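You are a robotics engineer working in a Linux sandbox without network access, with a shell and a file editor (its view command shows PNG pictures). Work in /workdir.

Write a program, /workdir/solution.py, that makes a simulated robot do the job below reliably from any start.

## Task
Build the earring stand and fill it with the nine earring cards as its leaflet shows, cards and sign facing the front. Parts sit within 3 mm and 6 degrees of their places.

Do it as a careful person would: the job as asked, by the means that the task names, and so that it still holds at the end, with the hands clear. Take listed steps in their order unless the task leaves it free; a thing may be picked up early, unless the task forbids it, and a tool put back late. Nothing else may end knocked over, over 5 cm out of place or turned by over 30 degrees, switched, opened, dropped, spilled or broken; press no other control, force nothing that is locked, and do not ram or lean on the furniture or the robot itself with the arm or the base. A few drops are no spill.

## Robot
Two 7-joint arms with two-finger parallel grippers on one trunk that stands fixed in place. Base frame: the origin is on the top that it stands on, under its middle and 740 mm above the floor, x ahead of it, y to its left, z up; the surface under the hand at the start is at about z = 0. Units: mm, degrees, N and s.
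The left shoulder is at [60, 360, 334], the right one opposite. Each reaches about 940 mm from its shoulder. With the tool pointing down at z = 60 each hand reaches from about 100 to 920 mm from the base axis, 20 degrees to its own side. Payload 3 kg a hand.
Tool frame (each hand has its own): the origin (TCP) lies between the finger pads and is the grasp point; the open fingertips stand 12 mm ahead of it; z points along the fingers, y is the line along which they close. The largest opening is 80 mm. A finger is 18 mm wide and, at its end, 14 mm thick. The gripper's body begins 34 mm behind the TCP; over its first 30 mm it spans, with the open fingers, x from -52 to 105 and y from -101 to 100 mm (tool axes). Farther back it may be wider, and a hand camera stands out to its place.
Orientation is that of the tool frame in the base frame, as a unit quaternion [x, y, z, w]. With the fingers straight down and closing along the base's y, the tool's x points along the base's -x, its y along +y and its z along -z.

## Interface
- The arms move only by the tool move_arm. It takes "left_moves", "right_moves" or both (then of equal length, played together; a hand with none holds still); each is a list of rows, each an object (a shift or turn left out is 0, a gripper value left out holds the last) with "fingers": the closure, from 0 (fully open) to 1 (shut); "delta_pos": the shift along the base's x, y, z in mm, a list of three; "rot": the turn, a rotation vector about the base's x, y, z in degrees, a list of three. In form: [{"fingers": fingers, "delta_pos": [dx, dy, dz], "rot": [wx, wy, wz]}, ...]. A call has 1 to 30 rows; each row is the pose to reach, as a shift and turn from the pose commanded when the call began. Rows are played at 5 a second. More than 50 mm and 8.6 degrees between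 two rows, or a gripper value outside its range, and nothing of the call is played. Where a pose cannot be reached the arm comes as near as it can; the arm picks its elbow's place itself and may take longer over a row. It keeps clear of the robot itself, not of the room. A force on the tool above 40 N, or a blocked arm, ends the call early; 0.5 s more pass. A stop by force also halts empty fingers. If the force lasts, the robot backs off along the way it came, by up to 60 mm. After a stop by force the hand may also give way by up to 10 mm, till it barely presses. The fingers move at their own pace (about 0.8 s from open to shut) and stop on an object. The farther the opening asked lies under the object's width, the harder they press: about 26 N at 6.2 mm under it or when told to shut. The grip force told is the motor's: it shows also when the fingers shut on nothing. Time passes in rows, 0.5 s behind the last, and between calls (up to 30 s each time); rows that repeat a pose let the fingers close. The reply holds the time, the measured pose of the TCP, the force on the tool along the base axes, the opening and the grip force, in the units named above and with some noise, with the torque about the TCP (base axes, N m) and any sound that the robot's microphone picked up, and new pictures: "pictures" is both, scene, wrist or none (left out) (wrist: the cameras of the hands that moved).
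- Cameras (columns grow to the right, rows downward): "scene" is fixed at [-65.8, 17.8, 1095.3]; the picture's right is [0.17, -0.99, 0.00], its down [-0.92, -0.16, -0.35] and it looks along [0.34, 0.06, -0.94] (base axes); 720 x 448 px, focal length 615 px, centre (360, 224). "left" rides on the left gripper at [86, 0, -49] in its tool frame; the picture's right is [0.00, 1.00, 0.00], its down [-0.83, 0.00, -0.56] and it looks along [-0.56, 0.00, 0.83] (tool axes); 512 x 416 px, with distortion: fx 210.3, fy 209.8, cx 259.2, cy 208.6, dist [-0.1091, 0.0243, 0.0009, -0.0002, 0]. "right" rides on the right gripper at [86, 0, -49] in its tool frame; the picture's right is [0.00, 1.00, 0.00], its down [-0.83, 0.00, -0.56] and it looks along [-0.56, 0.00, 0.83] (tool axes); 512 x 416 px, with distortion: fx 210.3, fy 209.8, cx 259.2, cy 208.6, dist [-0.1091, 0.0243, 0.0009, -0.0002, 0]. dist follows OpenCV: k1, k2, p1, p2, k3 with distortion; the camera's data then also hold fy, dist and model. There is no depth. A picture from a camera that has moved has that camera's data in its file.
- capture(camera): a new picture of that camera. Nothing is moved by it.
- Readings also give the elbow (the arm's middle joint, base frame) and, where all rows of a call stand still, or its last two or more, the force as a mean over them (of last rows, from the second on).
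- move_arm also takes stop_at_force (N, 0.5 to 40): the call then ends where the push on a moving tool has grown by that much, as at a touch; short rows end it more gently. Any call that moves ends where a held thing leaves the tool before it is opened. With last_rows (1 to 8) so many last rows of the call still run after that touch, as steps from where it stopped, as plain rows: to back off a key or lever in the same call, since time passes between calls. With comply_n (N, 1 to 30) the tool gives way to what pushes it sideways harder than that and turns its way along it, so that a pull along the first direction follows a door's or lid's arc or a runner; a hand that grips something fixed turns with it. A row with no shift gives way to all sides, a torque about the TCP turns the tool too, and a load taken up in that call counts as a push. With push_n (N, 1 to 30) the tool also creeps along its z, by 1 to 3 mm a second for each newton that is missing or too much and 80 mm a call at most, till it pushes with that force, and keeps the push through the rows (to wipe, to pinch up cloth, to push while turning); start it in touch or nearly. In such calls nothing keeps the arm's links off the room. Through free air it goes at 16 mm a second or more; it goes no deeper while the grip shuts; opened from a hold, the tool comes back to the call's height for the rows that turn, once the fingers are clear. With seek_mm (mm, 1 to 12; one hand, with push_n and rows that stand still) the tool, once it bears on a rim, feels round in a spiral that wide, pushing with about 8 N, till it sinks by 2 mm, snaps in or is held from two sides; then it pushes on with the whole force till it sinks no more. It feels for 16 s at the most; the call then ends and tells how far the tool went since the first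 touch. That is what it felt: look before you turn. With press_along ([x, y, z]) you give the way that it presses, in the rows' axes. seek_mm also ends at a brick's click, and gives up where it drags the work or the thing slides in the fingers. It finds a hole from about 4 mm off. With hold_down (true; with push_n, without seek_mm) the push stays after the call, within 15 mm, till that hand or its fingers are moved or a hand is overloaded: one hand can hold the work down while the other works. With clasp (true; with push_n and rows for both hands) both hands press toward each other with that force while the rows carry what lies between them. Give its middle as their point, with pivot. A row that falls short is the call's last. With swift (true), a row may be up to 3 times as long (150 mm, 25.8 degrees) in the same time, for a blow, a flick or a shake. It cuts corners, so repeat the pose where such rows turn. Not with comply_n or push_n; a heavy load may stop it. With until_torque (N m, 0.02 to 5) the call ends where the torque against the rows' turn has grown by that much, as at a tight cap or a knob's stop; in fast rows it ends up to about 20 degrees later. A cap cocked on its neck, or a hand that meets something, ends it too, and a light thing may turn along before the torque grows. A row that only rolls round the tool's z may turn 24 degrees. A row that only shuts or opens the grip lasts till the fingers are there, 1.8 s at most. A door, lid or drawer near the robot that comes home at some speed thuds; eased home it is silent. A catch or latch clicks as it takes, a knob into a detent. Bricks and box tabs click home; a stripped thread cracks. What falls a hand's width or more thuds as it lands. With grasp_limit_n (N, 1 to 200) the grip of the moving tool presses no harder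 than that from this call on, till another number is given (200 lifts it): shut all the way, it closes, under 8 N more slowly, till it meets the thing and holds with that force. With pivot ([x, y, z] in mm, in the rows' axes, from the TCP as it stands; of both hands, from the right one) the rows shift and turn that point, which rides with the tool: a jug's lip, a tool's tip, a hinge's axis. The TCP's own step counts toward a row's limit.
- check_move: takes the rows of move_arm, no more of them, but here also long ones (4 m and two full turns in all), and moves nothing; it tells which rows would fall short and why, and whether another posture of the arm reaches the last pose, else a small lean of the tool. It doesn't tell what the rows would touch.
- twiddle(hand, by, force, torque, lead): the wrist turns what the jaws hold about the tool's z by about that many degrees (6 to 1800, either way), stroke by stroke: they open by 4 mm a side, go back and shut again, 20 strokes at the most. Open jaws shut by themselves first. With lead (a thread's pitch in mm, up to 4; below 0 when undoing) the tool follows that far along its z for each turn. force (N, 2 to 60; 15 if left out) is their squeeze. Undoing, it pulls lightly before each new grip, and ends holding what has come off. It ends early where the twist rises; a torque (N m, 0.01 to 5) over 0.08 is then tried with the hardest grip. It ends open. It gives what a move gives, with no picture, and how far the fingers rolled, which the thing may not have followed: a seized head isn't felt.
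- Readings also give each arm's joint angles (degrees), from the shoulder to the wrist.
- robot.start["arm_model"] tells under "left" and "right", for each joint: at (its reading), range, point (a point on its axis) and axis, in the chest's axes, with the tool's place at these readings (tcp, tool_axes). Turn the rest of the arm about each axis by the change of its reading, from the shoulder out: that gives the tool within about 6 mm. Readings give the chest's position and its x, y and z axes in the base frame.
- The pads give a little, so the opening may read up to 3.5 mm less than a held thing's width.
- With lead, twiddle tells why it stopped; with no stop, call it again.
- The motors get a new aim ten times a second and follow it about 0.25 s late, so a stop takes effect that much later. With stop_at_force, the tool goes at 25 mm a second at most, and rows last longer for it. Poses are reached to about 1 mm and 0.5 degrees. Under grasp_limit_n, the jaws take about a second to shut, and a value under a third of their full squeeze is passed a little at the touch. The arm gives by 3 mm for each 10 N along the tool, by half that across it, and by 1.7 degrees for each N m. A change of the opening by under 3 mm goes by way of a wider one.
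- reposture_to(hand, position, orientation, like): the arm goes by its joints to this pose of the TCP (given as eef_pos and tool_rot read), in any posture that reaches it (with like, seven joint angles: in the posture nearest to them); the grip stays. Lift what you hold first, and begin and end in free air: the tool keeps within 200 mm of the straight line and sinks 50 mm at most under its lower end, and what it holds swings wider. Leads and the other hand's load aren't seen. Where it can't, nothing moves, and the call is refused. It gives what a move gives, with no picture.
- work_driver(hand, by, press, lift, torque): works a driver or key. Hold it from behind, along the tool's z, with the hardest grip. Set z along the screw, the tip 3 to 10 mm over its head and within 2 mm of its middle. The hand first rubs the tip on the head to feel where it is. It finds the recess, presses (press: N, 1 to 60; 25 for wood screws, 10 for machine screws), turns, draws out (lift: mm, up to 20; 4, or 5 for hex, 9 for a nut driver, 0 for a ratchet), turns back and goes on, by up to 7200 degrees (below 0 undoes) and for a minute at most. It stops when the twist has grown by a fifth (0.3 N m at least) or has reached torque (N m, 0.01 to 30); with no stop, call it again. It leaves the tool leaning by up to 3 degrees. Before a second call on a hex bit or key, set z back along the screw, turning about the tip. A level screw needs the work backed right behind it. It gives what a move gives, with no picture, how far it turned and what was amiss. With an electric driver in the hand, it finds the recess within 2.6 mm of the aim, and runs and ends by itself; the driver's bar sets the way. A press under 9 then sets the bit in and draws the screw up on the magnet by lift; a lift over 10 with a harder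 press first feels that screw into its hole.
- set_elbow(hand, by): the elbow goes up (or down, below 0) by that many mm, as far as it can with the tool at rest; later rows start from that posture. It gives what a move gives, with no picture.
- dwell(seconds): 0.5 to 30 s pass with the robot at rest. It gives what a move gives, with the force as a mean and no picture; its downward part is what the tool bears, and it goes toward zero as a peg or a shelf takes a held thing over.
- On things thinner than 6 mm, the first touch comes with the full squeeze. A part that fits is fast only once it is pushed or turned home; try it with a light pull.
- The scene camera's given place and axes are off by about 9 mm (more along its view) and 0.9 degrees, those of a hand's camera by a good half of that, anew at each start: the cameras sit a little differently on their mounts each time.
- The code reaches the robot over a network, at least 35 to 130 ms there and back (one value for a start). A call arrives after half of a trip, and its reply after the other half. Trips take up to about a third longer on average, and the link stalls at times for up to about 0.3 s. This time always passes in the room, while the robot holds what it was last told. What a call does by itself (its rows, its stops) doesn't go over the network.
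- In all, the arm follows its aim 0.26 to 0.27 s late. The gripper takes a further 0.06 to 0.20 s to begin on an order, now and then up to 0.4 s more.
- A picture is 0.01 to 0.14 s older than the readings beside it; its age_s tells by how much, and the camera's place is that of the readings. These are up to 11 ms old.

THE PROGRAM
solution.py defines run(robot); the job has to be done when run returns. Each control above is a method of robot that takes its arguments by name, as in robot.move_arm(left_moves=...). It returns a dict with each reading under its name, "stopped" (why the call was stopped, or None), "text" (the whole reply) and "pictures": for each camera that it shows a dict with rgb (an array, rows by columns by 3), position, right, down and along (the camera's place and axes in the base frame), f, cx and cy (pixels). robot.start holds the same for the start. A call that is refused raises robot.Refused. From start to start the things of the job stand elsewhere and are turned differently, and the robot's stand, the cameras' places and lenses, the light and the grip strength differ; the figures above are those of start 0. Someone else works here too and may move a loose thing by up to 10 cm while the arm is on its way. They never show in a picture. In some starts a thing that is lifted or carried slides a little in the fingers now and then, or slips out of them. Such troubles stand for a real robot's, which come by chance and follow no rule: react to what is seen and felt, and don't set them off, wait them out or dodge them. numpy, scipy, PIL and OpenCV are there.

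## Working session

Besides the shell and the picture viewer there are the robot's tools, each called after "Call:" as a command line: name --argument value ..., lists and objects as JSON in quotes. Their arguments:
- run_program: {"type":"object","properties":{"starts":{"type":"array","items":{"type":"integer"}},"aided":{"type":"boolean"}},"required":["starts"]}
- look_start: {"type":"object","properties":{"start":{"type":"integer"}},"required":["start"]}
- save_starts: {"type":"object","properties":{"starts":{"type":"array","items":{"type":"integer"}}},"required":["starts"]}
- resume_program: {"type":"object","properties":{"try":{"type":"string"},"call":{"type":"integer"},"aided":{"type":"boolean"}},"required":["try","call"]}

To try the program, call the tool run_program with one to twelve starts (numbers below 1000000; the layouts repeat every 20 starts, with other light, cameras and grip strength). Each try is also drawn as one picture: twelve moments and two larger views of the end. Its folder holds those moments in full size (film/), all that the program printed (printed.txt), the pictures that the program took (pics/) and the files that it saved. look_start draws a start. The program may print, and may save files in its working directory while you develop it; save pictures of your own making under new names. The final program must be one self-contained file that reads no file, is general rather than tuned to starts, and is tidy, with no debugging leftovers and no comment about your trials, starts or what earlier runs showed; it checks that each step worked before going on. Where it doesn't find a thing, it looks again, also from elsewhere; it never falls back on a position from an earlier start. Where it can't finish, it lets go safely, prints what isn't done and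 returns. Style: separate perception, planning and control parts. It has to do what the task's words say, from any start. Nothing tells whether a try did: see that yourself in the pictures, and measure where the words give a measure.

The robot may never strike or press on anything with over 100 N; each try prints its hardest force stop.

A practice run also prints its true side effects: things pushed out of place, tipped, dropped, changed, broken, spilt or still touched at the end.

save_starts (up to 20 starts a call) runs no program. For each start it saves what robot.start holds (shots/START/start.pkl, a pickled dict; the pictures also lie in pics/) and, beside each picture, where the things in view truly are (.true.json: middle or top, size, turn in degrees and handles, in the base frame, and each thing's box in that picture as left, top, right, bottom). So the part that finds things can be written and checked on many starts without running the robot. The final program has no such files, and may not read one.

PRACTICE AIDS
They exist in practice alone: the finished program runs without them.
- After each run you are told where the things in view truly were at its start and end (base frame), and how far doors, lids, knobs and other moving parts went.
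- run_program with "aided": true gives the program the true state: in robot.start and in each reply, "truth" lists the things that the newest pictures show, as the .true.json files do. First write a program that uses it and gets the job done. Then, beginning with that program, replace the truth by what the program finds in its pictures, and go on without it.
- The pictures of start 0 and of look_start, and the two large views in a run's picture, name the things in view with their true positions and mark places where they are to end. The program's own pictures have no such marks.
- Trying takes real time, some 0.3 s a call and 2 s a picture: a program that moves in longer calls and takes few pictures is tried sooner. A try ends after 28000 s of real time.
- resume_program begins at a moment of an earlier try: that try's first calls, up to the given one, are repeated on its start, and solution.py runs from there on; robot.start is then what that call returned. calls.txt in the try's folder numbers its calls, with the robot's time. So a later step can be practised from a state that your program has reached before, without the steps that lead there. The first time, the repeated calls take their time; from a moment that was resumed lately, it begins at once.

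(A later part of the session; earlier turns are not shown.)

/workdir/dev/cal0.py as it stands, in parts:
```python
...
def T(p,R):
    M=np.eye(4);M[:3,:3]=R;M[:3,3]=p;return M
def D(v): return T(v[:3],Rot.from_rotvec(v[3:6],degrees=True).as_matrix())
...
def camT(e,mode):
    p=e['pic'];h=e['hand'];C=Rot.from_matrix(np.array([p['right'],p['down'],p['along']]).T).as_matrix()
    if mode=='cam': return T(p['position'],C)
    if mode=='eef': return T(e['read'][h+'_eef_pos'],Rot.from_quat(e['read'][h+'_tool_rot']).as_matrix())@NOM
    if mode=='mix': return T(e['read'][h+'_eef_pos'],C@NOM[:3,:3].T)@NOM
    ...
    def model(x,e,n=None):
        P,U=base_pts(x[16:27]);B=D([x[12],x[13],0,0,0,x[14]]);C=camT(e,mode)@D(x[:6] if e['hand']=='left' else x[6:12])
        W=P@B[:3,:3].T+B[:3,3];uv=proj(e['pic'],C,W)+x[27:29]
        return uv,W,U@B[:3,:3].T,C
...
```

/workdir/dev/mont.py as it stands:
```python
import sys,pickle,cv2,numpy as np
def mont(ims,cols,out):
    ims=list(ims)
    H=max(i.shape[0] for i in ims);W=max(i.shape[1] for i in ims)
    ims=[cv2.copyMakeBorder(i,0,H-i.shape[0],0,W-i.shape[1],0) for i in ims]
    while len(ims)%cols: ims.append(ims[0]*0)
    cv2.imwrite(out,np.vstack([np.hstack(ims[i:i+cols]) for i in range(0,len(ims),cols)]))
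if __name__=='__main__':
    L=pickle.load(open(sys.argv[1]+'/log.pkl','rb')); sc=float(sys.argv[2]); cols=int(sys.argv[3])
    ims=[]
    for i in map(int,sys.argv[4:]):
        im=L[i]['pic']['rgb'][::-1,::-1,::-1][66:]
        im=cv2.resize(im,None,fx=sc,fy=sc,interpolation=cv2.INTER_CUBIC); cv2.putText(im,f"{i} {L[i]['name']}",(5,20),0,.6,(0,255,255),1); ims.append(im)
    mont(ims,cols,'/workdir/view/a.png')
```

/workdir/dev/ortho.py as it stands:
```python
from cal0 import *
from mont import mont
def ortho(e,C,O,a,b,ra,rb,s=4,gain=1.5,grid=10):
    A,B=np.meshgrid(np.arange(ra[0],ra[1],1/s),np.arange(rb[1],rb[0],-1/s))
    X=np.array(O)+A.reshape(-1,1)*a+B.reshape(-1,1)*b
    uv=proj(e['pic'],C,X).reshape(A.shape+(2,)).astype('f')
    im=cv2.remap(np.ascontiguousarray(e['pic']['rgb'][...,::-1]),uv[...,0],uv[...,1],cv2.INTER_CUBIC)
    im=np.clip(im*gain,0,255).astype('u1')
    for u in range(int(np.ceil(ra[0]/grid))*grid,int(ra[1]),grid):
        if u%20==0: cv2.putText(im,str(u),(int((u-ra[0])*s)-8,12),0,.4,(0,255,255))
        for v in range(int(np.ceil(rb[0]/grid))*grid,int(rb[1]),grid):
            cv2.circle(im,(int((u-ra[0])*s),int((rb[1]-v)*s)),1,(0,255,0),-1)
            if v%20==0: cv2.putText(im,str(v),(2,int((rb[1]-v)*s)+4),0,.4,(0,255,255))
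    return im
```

View /workdir/view/a.png

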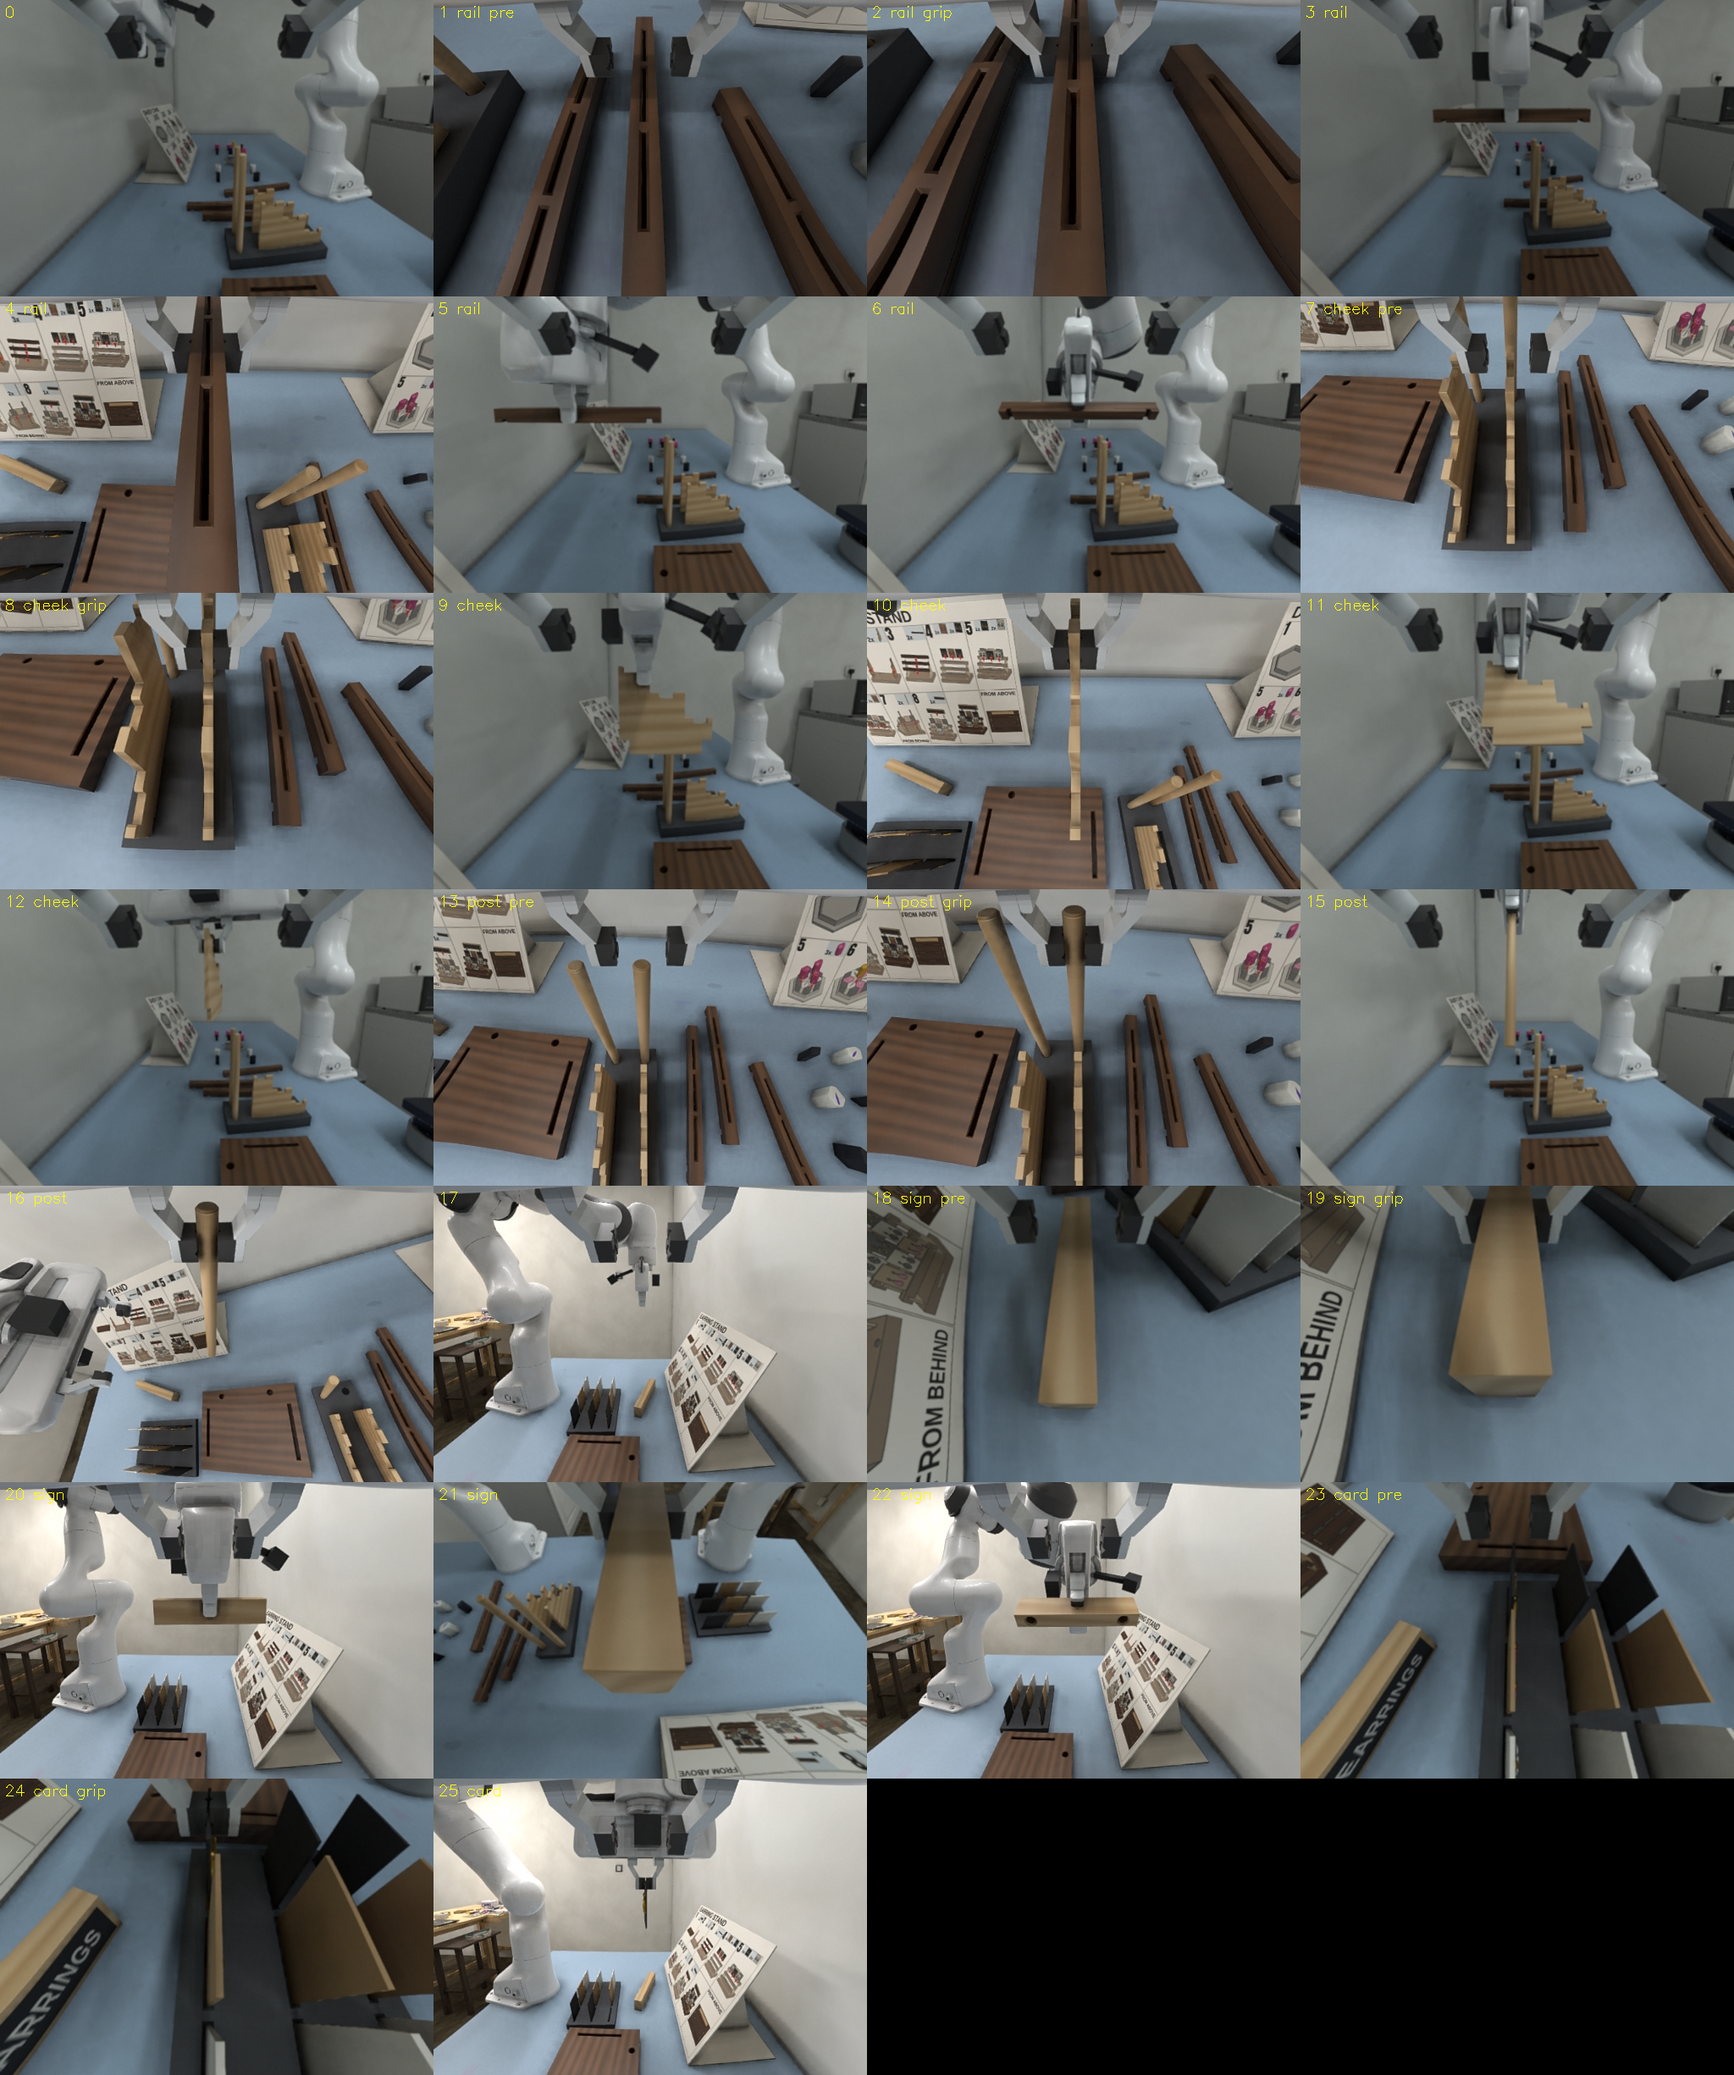

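```bash
cd /workdir/dev; export OMP_NUM_THREADS=1; cat > o2.py <<'E'
from ortho import *
L=pickle.load(open('../runs/007_start0/log.pkl','rb'))
L6=pickle.load(open('../runs/006_start0/log.pkl','rb'))
x=np.load('cal_mix.npy')
def C(e):
    e['pic']['cx']=259.2+x[27];e['pic']['cy']=208.6+x[28]
    return camT(e,'mix')@D(x[:6] if e['hand']=='left' else x[6:12])
def tool(e,h): return T(e['read'][h+'_eef_pos'],Rot.from_quat(e['read'][h+'_tool_rot']).as_matrix())
def tv(e,h,o,a,b,ra,rb,s,gain=1.5,grid=10):
    M=tool(e,h);R=M[:3,:3]
    return ortho(e,C(e),M[:3,3]+R@o,R@a,R@b,ra,rb,s,gain,grid)
E
python3 - <<'E'
from o2 import *
a=tv(L[11],'right',[0,3,0],[-1,0,0],[0,0,-1],(-104,46),(-120,20),6)
b=tv(L[9],'right',[0,3,0],[-1,0,0],[0,0,-1],(-104,46),(-120,20),6,2)
c=tv(L[5],'right',[0,9,0],[-1,0,0],[0,0,-1],(-120,-60),(-12,12),15,2,5)
d=tv(L[6],'right',[0,0,14],[-1,0,0],[0,1,0],(-120,-60),(-12,12),15,2,5)
e=tv(L[4],'right',[0,0,-5],[-1,0,0],[0,1,0],(-110,10),(-12,12),15,2,5)
cv2.imwrite('../view/a.png',np.vstack([np.hstack([a,b]),np.hstack([c,d]),e]))
E
```

```text
(no output)
```

View /workdir/view/a.png

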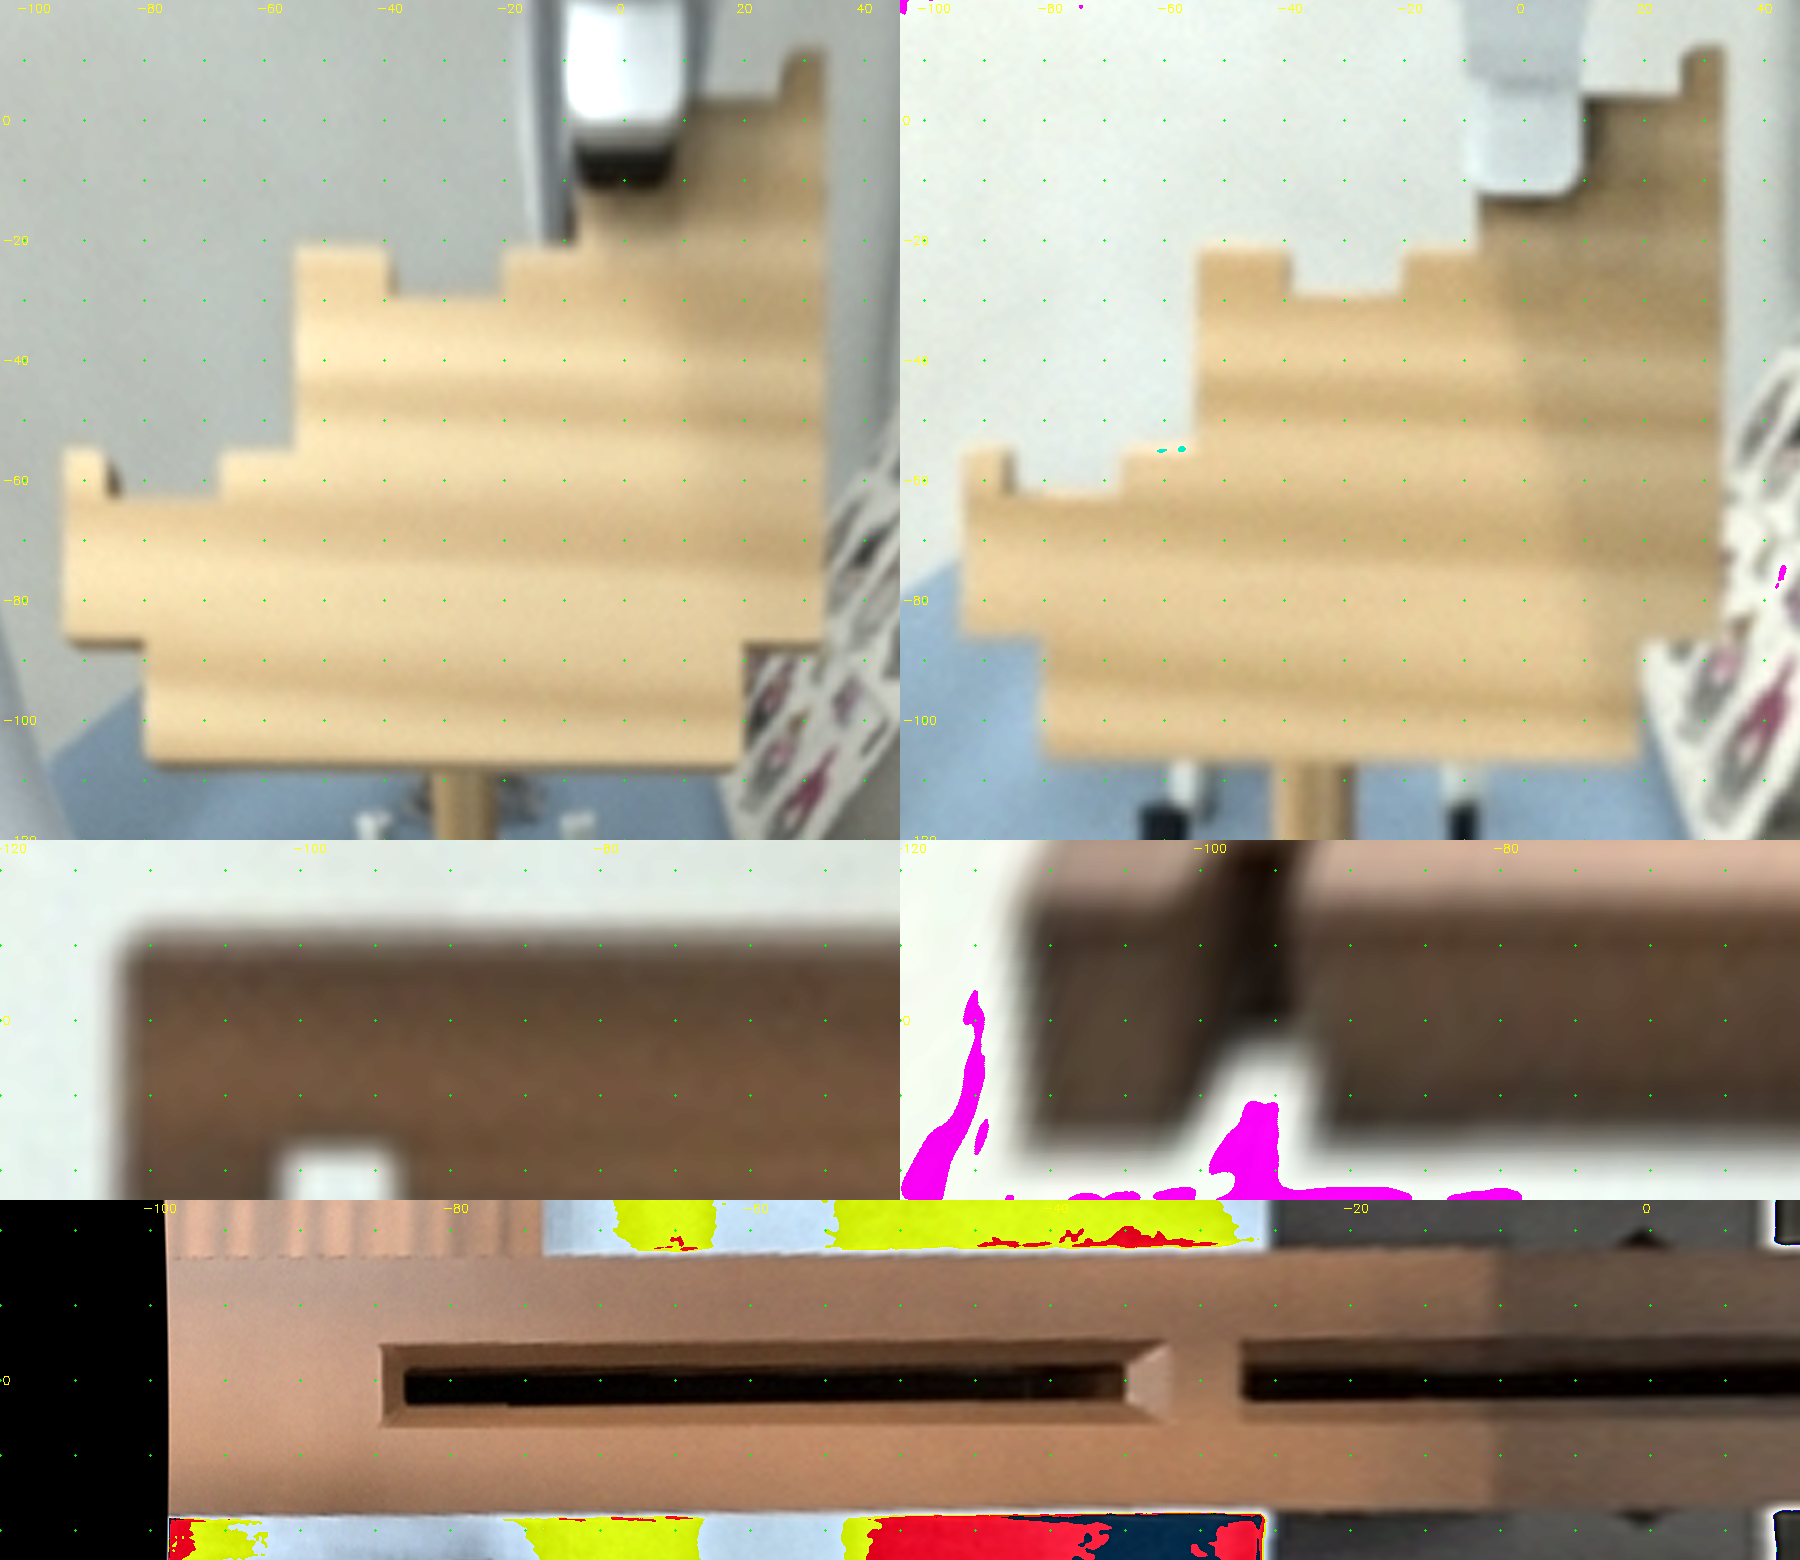

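```bash
cd /workdir/dev; export OMP_NUM_THREADS=1; sed -i 's/np.clip(im\*gain/np.clip(im*float(gain)/' ortho.py; python3 - <<'E'
from o2 import *
a=tv(L[22],'left',[0,0,26],[-1,0,0],[0,1,0],(-90,90),(-15,15),10,1,5)
b=tv(L[27],'left',[0,0,0],[-1,0,0],[0,0,-1],(-32,32),(-72,8),7,1.6,10)
c=tv(L[25],'left',[0,0,0],[0,1,0],[0,0,-1],(-32,32),(-72,8),7,1.1,10)
d=tv(L[15],'right',[0,0,0],[1,0,0],[0,0,-1],(-15,15),(-205,-165),14,1.5,5)
e=tv(L6[23],'left',[-9,0,0],[0,1,0],[0,0,-1],(-40,30),(-20,60),7,1.5,10)
f=tv(L6[19],'left',[0,0,0],[1,0,0],[0,0,-1],(-80,130),(-20,170),3,1.3,10)
g=tv(L6[19],'left',[0,-95,0],[1,0,0],[0,0,-1],(-60,60),(-20,170),3,1.3,10)
h=tv(L6[20],'left',[-10,0,0],[0,1,0],[0,0,-1],(-130,130),(-20,170),3,1.3,10)
r=[a,np.hstack([b,c,d,e]),np.hstack([f,g,h])]
cv2.imwrite('../view/a.png',np.vstack([cv2.copyMakeBorder(i,0,0,0,1810-i.shape[1],0) for i in r]))
E
```

```text
(no output)
```

View /workdir/view/a.png

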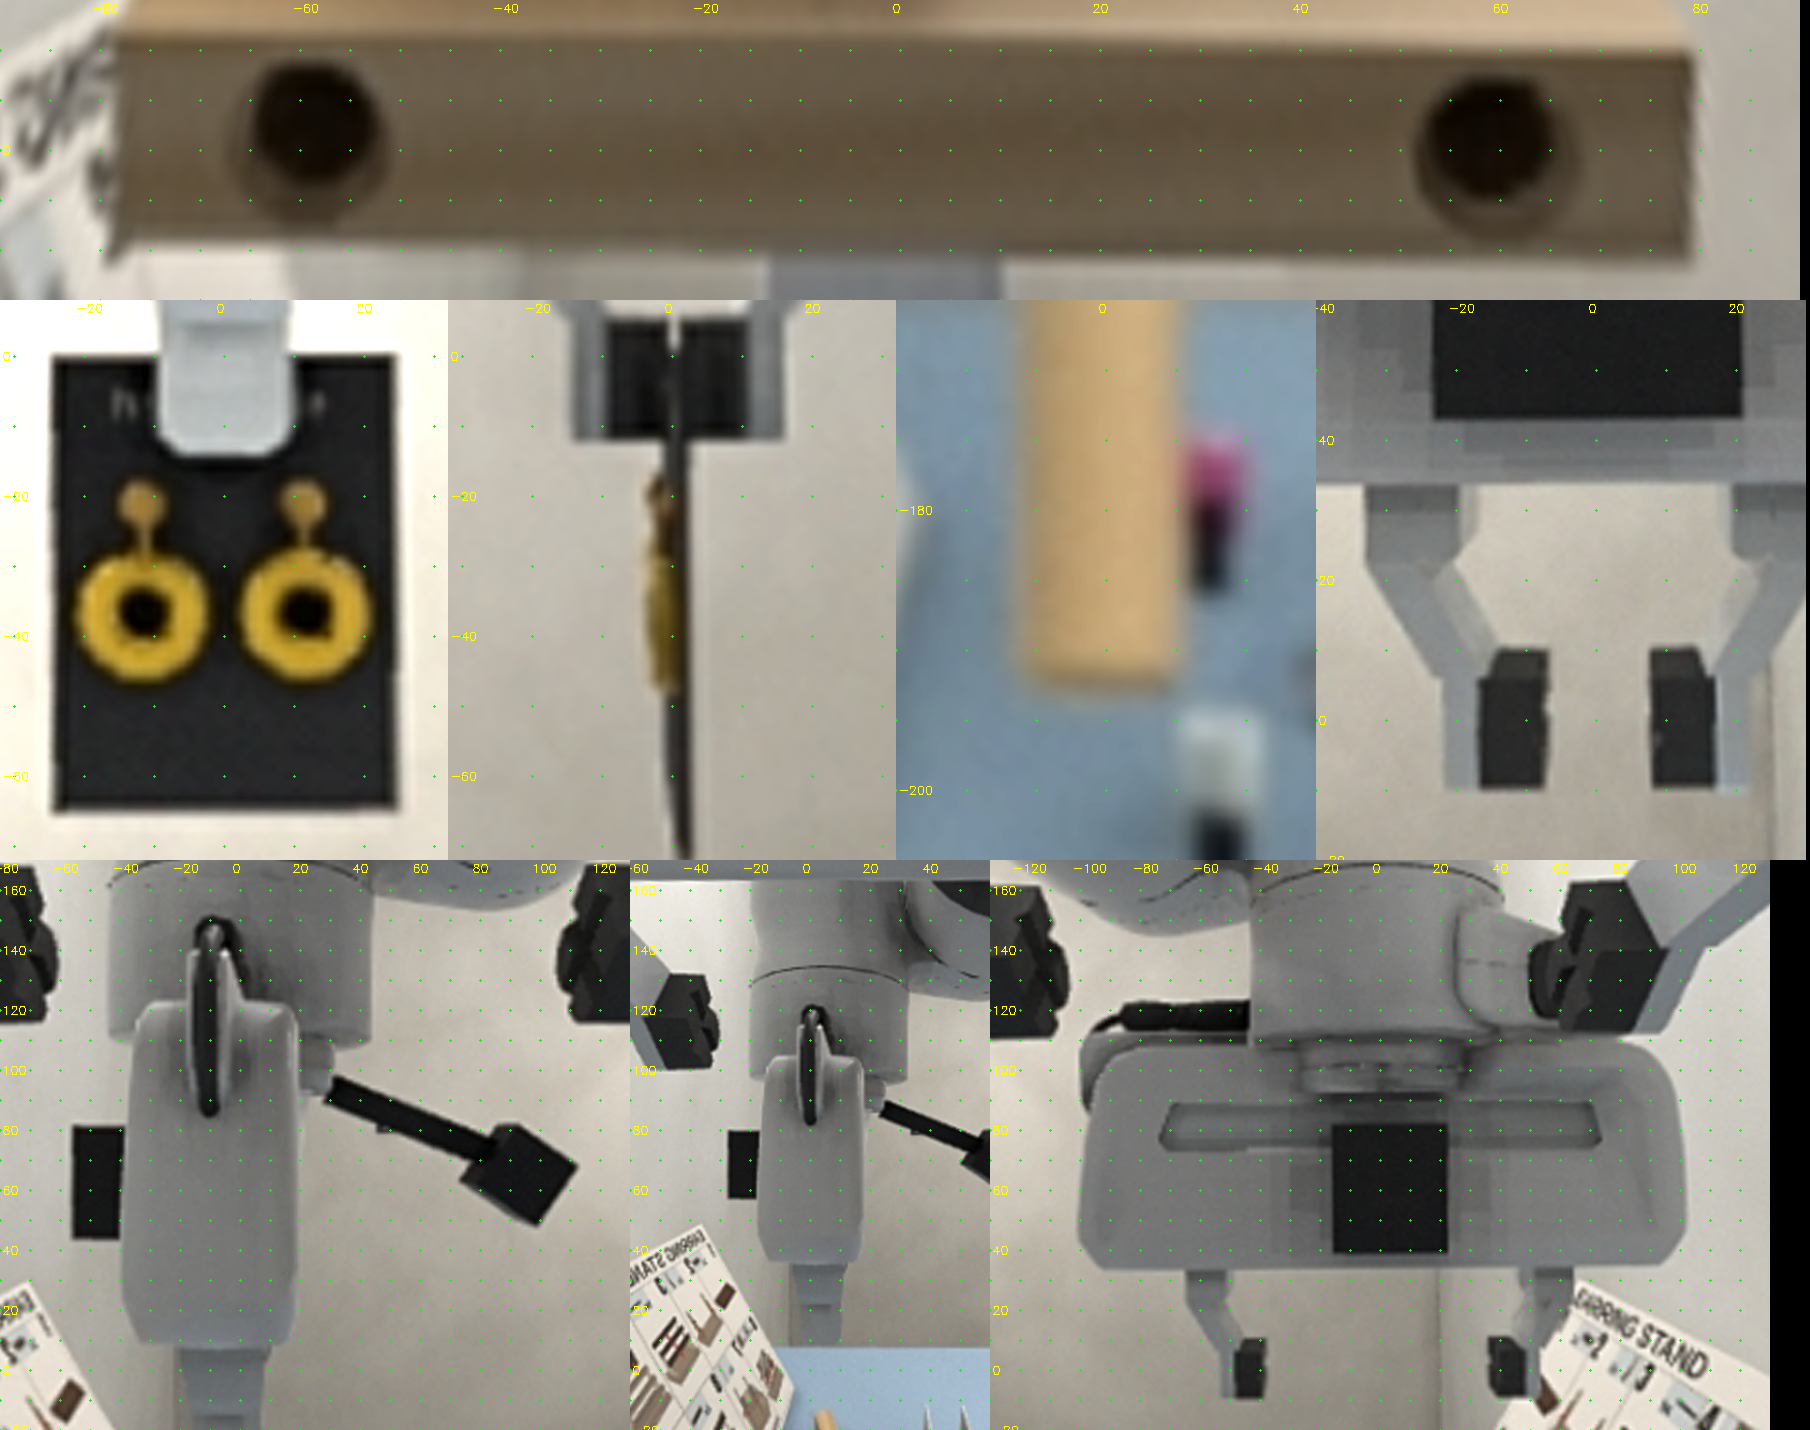

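```bash
cd /workdir; mkdir -p dev/src
cat > dev/src/00_geometry.py <<'E'
"""Builds the earring stand and fills it with its nine cards, as the leaflet shows.

The file has five parts: geometry, the shapes of the kit and of the robot, perception, planning and control.
The job at the end ties them together. Lengths are in mm, angles in degrees, poses are 4 x 4 matrices.
"""
import itertools
from dataclasses import dataclass, field

import cv2
import numpy as np
from scipy.spatial.transform import Rotation

HANDS = ("left", "right")
OTHER = {"left": "right", "right": "left"}


class Trouble(Exception):
    """A step did not work out."""


# ======================================================================================================
# Geometry
# ======================================================================================================

def pose_of(position, rotation=None):
    pose = np.eye(4)
    pose[:3, 3] = position
    if rotation is not None:
        pose[:3, :3] = rotation
    return pose


def shift(x=0.0, y=0.0, z=0.0):
    return pose_of((x, y, z))


def turn(x=0.0, y=0.0, z=0.0):
    return pose_of((0, 0, 0), cv2.Rodrigues(np.radians([float(x), y, z]))[0])


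def motion(six):
    """The pose for a shift and a rotation vector."""
    return shift(*six[:3]) @ turn(*six[3:])


def six_of(pose):
    return np.r_[pose[:3, 3], Rotation.from_matrix(pose[:3, :3]).as_rotvec(degrees=True)]


def inverse(pose):
    return pose_of(-pose[:3, :3].T @ pose[:3, 3], pose[:3, :3].T)


def carry(pose, points):
    return np.asarray(points) @ pose[:3, :3].T + pose[:3, 3]


def apart(a, b):
    """The distance and the angle between two poses."""
    six = six_of(inverse(a) @ b)
    return np.linalg.norm(six[:3]), np.linalg.norm(six[3:])


def between(a, b, share):
    """The pose at that share of the straight way from a to b."""
    return a @ motion(six_of(inverse(a) @ b) * share)


def heading(pose):
    return np.degrees(np.arctan2(pose[1, 0], pose[0, 0]))


def unit(vectors):
    return vectors / np.maximum(np.linalg.norm(vectors, axis=-1, keepdims=True), 1e-9)


def dot(a, b):
    return np.sum(a * b, axis=-1)


@dataclass
class Boxes:
    """Turned boxes: their middles, their axes as columns and their half sizes."""
    middle: np.ndarray
    axes: np.ndarray
    half: np.ndarray

    @staticmethod
    def of(spans):
        """From rows of (x from, x to, y from, y to, z from, z to)."""
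        spans = np.array(spans, float).reshape(-1, 3, 2)
        return Boxes(spans.mean(2), np.tile(np.eye(3), (len(spans), 1, 1)), np.abs(np.diff(spans)[..., 0]) / 2)

    @staticmethod
    def join(groups):
        groups = [Boxes.of([])] + list(groups)
        return Boxes(*(np.concatenate([getattr(g, name) for g in groups]) for name in ("middle", "axes", "half")))

    def at(self, poses):
        """These boxes at one pose, or at each of several poses."""
        poses = np.reshape(poses, (-1, 1, 4, 4))
        middle = (poses[..., :3, :3] @ self.middle[..., None])[..., 0] + poses[..., :3, 3]
        return Boxes(middle.reshape(-1, 3), (poses[..., :3, :3] @ self.axes).reshape(-1, 3, 3),
                     np.tile(self.half, (len(poses), 1)))

    def grown(self, margin):
        return Boxes(self.middle, self.axes, self.half + margin)

    def distances(self, points):
        """From each point (rows) to each box (columns)."""
        local = np.tensordot(points, self.axes, (1, 1)) - np.einsum("bi,bij->bj", self.middle, self.axes)
        return np.linalg.norm(np.maximum(np.abs(local) - self.half, 0), axis=2)

    def gaps(self, others, enough):
        """For each box the least gap to the other boxes (below 0: the overlap), or `enough` if it is wider."""
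        gaps = np.full(len(self.middle), float(enough))
        near = others.distances(self.middle) - np.linalg.norm(self.half, axis=1)[:, None] < enough
        i, j = np.nonzero(near)
        a, b = self.half[i], others.half[j]
        rot = self.axes[i].transpose(0, 2, 1) @ others.axes[j]
        t = np.einsum("ni,nij->nj", others.middle[j] - self.middle[i], self.axes[i])
        size = np.abs(rot)
        gap = np.maximum((np.abs(t) - a - dot(size, b[:, None])).max(1, initial=-1e9),
                         (np.abs(np.einsum("ni,nij->nj", t, rot)) - b
                          - np.einsum("ni,nij->nj", a, size)).max(1, initial=-1e9))
        for (m, m1, m2), (n, n1, n2) in itertools.product(((0, 1, 2), (1, 2, 0), (2, 0, 1)), repeat=2):
            length = np.hypot(rot[:, m1, n], rot[:, m2, n])
            across = (np.abs(t[:, m2] * rot[:, m1, n] - t[:, m1] * rot[:, m2, n])
                      - a[:, m1] * size[:, m2, n] - a[:, m2] * size[:, m1, n]
                      - b[:, n1] * size[:, m, n2] - b[:, n2] * size[:, m, n1])
            gap = np.where(length > 0.05, np.maximum(gap, across / np.maximum(length, 0.05)), gap)
        np.minimum.at(gaps, i, gap)
        return gaps

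    def hide(self, eye, points):
        """Which of the points lie behind a box, seen from the eye."""
        hidden = np.zeros(len(points), bool)
        rays = points - eye
        offset = self.middle - eye
        reach = np.linalg.norm(self.half, axis=1)
        along = unit(rays) @ offset.T
        i, j = np.nonzero((dot(offset, offset) - along ** 2 < reach ** 2) & (along > -reach))
        origin = np.einsum("bi,bij->bj", -offset, self.axes)[j]
        ray = np.einsum("ni,nij->nj", rays[i], self.axes[j])
        ray[np.abs(ray) < 1e-9] = 1e-9
        middle, spread = -origin / ray, self.half[j] / np.abs(ray)
        enter, leave = (middle - spread).max(1, initial=0), (middle + spread).min(1, initial=1)
        hidden[i[enter < leave]] = True
        return hidden
E
cat > dev/src/30_kinematics.py <<'E'
# ======================================================================================================
# Planning
# ======================================================================================================

UPPER_ARM = np.array([82.5, 0.0, 316.0])
FOREARM = np.array([-82.5, 0.0, 384.0])
WRIST_OFFSET = 88.0
TOOL_LENGTH = 207.0


def spin(axis, degrees):
    """Rotation matrices about y (axis 1) or z (axis 2)."""
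    cos, sin = np.cos(np.radians(degrees)), np.sin(np.radians(degrees))
    i, j = (axis + 1) % 3, (axis + 2) % 3
    matrices = np.zeros((len(degrees), 3, 3))
    matrices[:, axis, axis] = 1
    matrices[:, i, i], matrices[:, i, j], matrices[:, j, i], matrices[:, j, j] = cos, -sin, sin, cos
    return matrices


class Chain:
    """The kinematics of one arm, in terms of its joint readings."""

    def __init__(self, model, chest):
        self.shoulder = np.add(model["point"][0], chest)
        self.signs = np.array([np.sign(model["axis"][0][2]), 1.0] * 4)[:7]
        self.low, self.high = np.array(model["range"], float).T

    def frames(self, joints):
        q = np.reshape(joints, (-1, 7)) * self.signs
        first = spin(2, q[:, 0])
        upper = first @ spin(1, q[:, 1]) @ spin(2, q[:, 2])
        fore = upper @ spin(1, q[:, 3])
        last = fore @ spin(2, q[:, 4]) @ spin(1, q[:, 5])
        elbow = self.shoulder + upper @ UPPER_ARM
        wrist = elbow + fore @ FOREARM
        tool = np.tile(np.eye(4), (len(q), 1, 1))
        tool[:, :3, :3] = last @ spin(2, q[:, 6])
        tool[:, :3, 3] = wrist + last @ (-WRIST_OFFSET, 0, TOOL_LENGTH)
        return first, upper, fore, last, elbow, wrist, tool

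    def tools(self, joints):
        return self.frames(joints)[-1]

    def balls(self, joints):
        """Balls (x, y, z, radius) that fill the moving links, from the shoulder to the flange."""
        first, upper, fore, last, elbow, wrist, _ = self.frames(joints)
        balls = [(self.shoulder + first @ (0, y, 0), 68) for y in (-62, 62)]
        balls += [(self.shoulder + upper @ (0, 0, z), r) for z, r in ((80, 85), (160, 66), (240, 66))]
        balls += [(elbow + upper @ (0, y, 0), 63) for y in (-52, 52)]
        balls += [(wrist + fore @ (0, 0, -z), 64) for z in (300, 220)]
        balls += [(wrist + fore @ (0, 0, -z) + last @ (0, y, 0), 52) for z in (140, 70) for y in (-55, 55)]
        balls += [(wrist + last @ (0, y, 0), 55) for y in (-72, 0, 72)]
        balls += [(wrist + last @ (-WRIST_OFFSET, 0, z), r) for z, r in ((-35, 52), (20, 52), (65, 56))]
        return np.stack([np.c_[middle, np.full(len(middle), radius)] for middle, radius in balls], 1)

    def foot(self):
        """Balls that fill the column under the shoulder."""
        x, y, _ = self.shoulder
        return np.array([(x - 15, y, 20, 95), (x, y, 110, 68), (x, y, 190, 68), (x, y, 260, 80)], float)

    def postures(self, tool):
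        """All the postures that reach the pose, for a fine row of angles of the last joint."""
        q7 = np.arange(self.low[6], self.high[6], 2.0) * self.signs[6]
        last = tool[:3, :3] @ spin(2, -q7)
        reach = tool[:3, 3] - last @ (-WRIST_OFFSET, 0, TOOL_LENGTH) - self.shoulder
        a, b = np.linalg.norm(UPPER_ARM), np.linalg.norm(FOREARM)
        with np.errstate(invalid="ignore"):
            q4 = np.degrees(np.arccos((dot(reach, reach) - a * a - b * b) / (2 * a * b))
                            + np.arcsin(UPPER_ARM[0] / a) - np.arcsin(FOREARM[0] / b))
            in_fore = spin(1, -q4) @ UPPER_ARM + FOREARM
            in_last = np.einsum("nij,ni->nj", last, reach)
            swing = np.degrees(np.arccos(in_fore[:, 2] / np.hypot(in_last[:, 0], in_last[:, 2])))
        found = []
        for side in (1, -1):
            q6 = side * swing - np.degrees(np.arctan2(in_last[:, 0], in_last[:, 2]))
            rolled = np.einsum("nij,nj->ni", spin(1, q6), in_last) * np.sign(in_fore[:, :1])
            q5 = -np.degrees(np.arctan2(rolled[:, 1], rolled[:, 0]))
            upper = last @ spin(1, -q6) @ spin(2, -q5) @ spin(1, -q4)
            for lean in (1, -1):
                q1 = np.degrees(np.arctan2(lean * upper[:, 1, 2], lean * upper[:, 0, 2]))
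                q2 = lean * np.degrees(np.arccos(np.clip(upper[:, 2, 2], -1, 1)))
                q3 = np.degrees(np.arctan2(lean * upper[:, 2, 1], -lean * upper[:, 2, 0]))
                found.append(np.stack([q1, q2, q3, q4, q5, q6, q7], 1) * self.signs)
        found = np.concatenate(found)
        return found[np.all((found > self.low + 1) & (found < self.high - 1), axis=1)]

    def strain(self, joints):
        """How awkward postures are: near the joints' ends, stretched out, or with the elbow swung aside."""
        room = np.minimum(joints - self.low, self.high - joints)
        room[:, 3] = np.minimum(2 * (self.high[3] - joints[:, 3]), (joints[:, 3] - 35) / 2)
        return (4 * np.sum(np.maximum(1 - room / 20, 0) ** 2, axis=1)
                + (joints[:, 2] / 80) ** 2 + (joints[:, 4] / 90) ** 2 + ((joints[:, 6] + 45) / 300) ** 2)
E
cat dev/src/00_geometry.py dev/src/30_kinematics.py - > solution.py <<'E'
import time
np.set_printoptions(suppress=True,precision=2,linewidth=200)
def run(robot):
    S=robot.start; ch={h:Chain(S['arm_model'][h],S['chest position']) for h in HANDS}
    st={'r':S}
    def meas(h): return pose_of(st['r'][h+'_eef_pos'],Rotation.from_quat(st['r'][h+'_tool_rot']).as_matrix())
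    def err(h,T): M=meas(h); return np.r_[M[:3,3]-T[:3,3],Rotation.from_matrix(M[:3,:3]@T[:3,:3].T).as_rotvec(degrees=True)]
    def rep(h,T):
        Q=ch[h].postures(T); q=Q[ch[h].strain(Q).argmin()]; t=st['r']['t'];t0=time.time();q0=np.array(st['r'][h+'_joint angles'])
        try: st['r']=robot.reposture_to(hand=h,position=T[:3,3].tolist(),orientation=Rotation.from_matrix(T[:3,:3]).as_quat().tolist(),like=q.tolist())
        except robot.Refused as e: print('REFUSED',e); return
        print('rep',T[:3,3],q,'dq',np.array(st['r'][h+'_joint angles'])-q,err(h,T),'move',abs(q-q0).max().round(),'dt',round(st['r']['t']-t,1),round(time.time()-t0,1),st['r']['stopped'])
    def mv(h,T,n=1,hold=0,gain=1,**k):
        e=-err(h,T)*gain
        st['r']=robot.move_arm(**{h+'_moves':[{'delta_pos':(e[:3]*min(i,n)/n).tolist(),'rot':(e[3:]*min(i,n)/n).tolist()} for i in range(1,n+1+hold)]},**k)
        print('   mv',e,'->',err(h,T),st['r']['stopped'] or '')
    D=turn(y=180)
    rep('right',shift(420,-400,350)@D); print(st['r']['text'][-400:])
    r=robot.check_move(left_moves=[{'delta_pos':[-100,0,-100]},{'delta_pos':[-300,60,-200]}]); print(r)
    for x,y,yaw in((330,100,0),(330,30,-90),(330,150,90),(400,100,-180)):
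        T=shift(x,y,300)@turn(z=yaw)@D
        rep('left',T)
        for i in range(3): mv('left',T)
        for dz,n in((-40,3),(-50,2),(-55,2),(-58,2)): mv('left',shift(z=dz)@T,n)
        mv('left',shift(z=-78)@T,10,stop_at_force=5)
        st['r']=robot.dwell(seconds=1.0);print('   dwell',err('left',shift(z=-78)@T))
    rep('left',shift(290,420,250)@turn(x=-25)@turn(z=90)@D)
    rep('left',shift(290,420,250)@turn(x=-25)@turn(z=-90)@D)
    rep('left',shift(275,420,150)@turn(y=-7)@turn(x=-25)@turn(z=-90)@D)
    rep('left',shift(275,420,150)@turn(y=-7)@turn(x=-15)@turn(z=-90)@D)
    rep('left',shift(275,420,250)@turn(z=-90)@D)
    rep('left',shift(200,700,250)@turn(z=-90)@D)
E
OMP_NUM_THREADS=1 python3 - <<'E'
import pickle,time
from solution import *
S=pickle.load(open('shots/0/start.pkl','rb'))
for h in HANDS:
    c=Chain(S['arm_model'][h],S['chest position']);T=c.tools(S[h+'_joint angles'])[0];print(T[:3],S[h+'_eef_pos'])
    t=time.time();Q=c.postures(T);print(time.time()-t,len(Q),abs(c.tools(Q)-T).max(),Q[c.strain(Q).argmin()])
c=Chain(S['arm_model']['left'],S['chest position'])
for y in (300,330,360,390,430,490):
  for lean in (0,-7):
    o=[]
    for tilt in (-30,-20,-10,0,10,20,30):
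        Q=np.concatenate([c.postures(shift(274.5,y,64)@turn(y=lean)@shift(z=58)@turn(x=tilt)@turn(z=yaw)@turn(y=180)) for yaw in(-90,90)])
        o.append(round(float(c.strain(Q).min()),1) if len(Q) else None)
    print(y,lean,o)
E
```

```text
[[ -1.     0.    -0.   485.  ]
 [  0.     1.     0.   295.11]
 [  0.     0.    -1.   324.5 ]] [485.3, 295.1, 324.5]
0.0006208419799804688 105 4.547473508864641e-13 [  9.84 -19.77  -1.1  140.9   -0.44  58.89   9.  ]
[[  -1.      0.      0.    537.18]
 [   0.      1.      0.   -125.8 ]
 [  -0.      0.     -1.    381.56]] [536.7, -125.2, 380.7]
0.00041937828063964844 97 1.3642420526593924e-12 [ 38.31  -4.79 -11.81 116.7   -1.06  67.91  27.  ]
300 0 [4.8, 4.2, 4.9, 5.5, 6.2, 8.9, 3.8]
300 -7 [3.8, 3.9, 3.2, 3.4, 3.8, 5.3, None]
330 0 [5.7, 4.8, 5.2, 5.3, 5.9, 6.3, None]
330 -7 [4.3, 4.1, 3.4, 3.5, 3.4, 4.6, 6.3]
360 0 [7.3, 5.4, 5.6, 5.3, 5.7, 5.4, 7.2]
360 -7 [5.2, 4.4, 3.4, 3.6, 3.3, 4.3, 5.2]
390 0 [None, 6.4, 6.0, 5.3, 5.3, 4.7, 5.7]
390 -7 [6.4, 4.6, 3.4, 3.6, 3.3, 4.2, 4.2]
430 0 [3.2, None, 6.4, 5.6, 4.9, 4.0, 4.4]
430 -7 [None, 5.6, 4.8, 3.4, 3.1, 3.9, 3.7]
490 0 [0.9, 2.3, 4.4, 6.0, 4.2, 3.1, 3.1]
490 -7 [1.9, 4.0, 5.2, 4.1, 2.5, 3.4, 3.8]
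```

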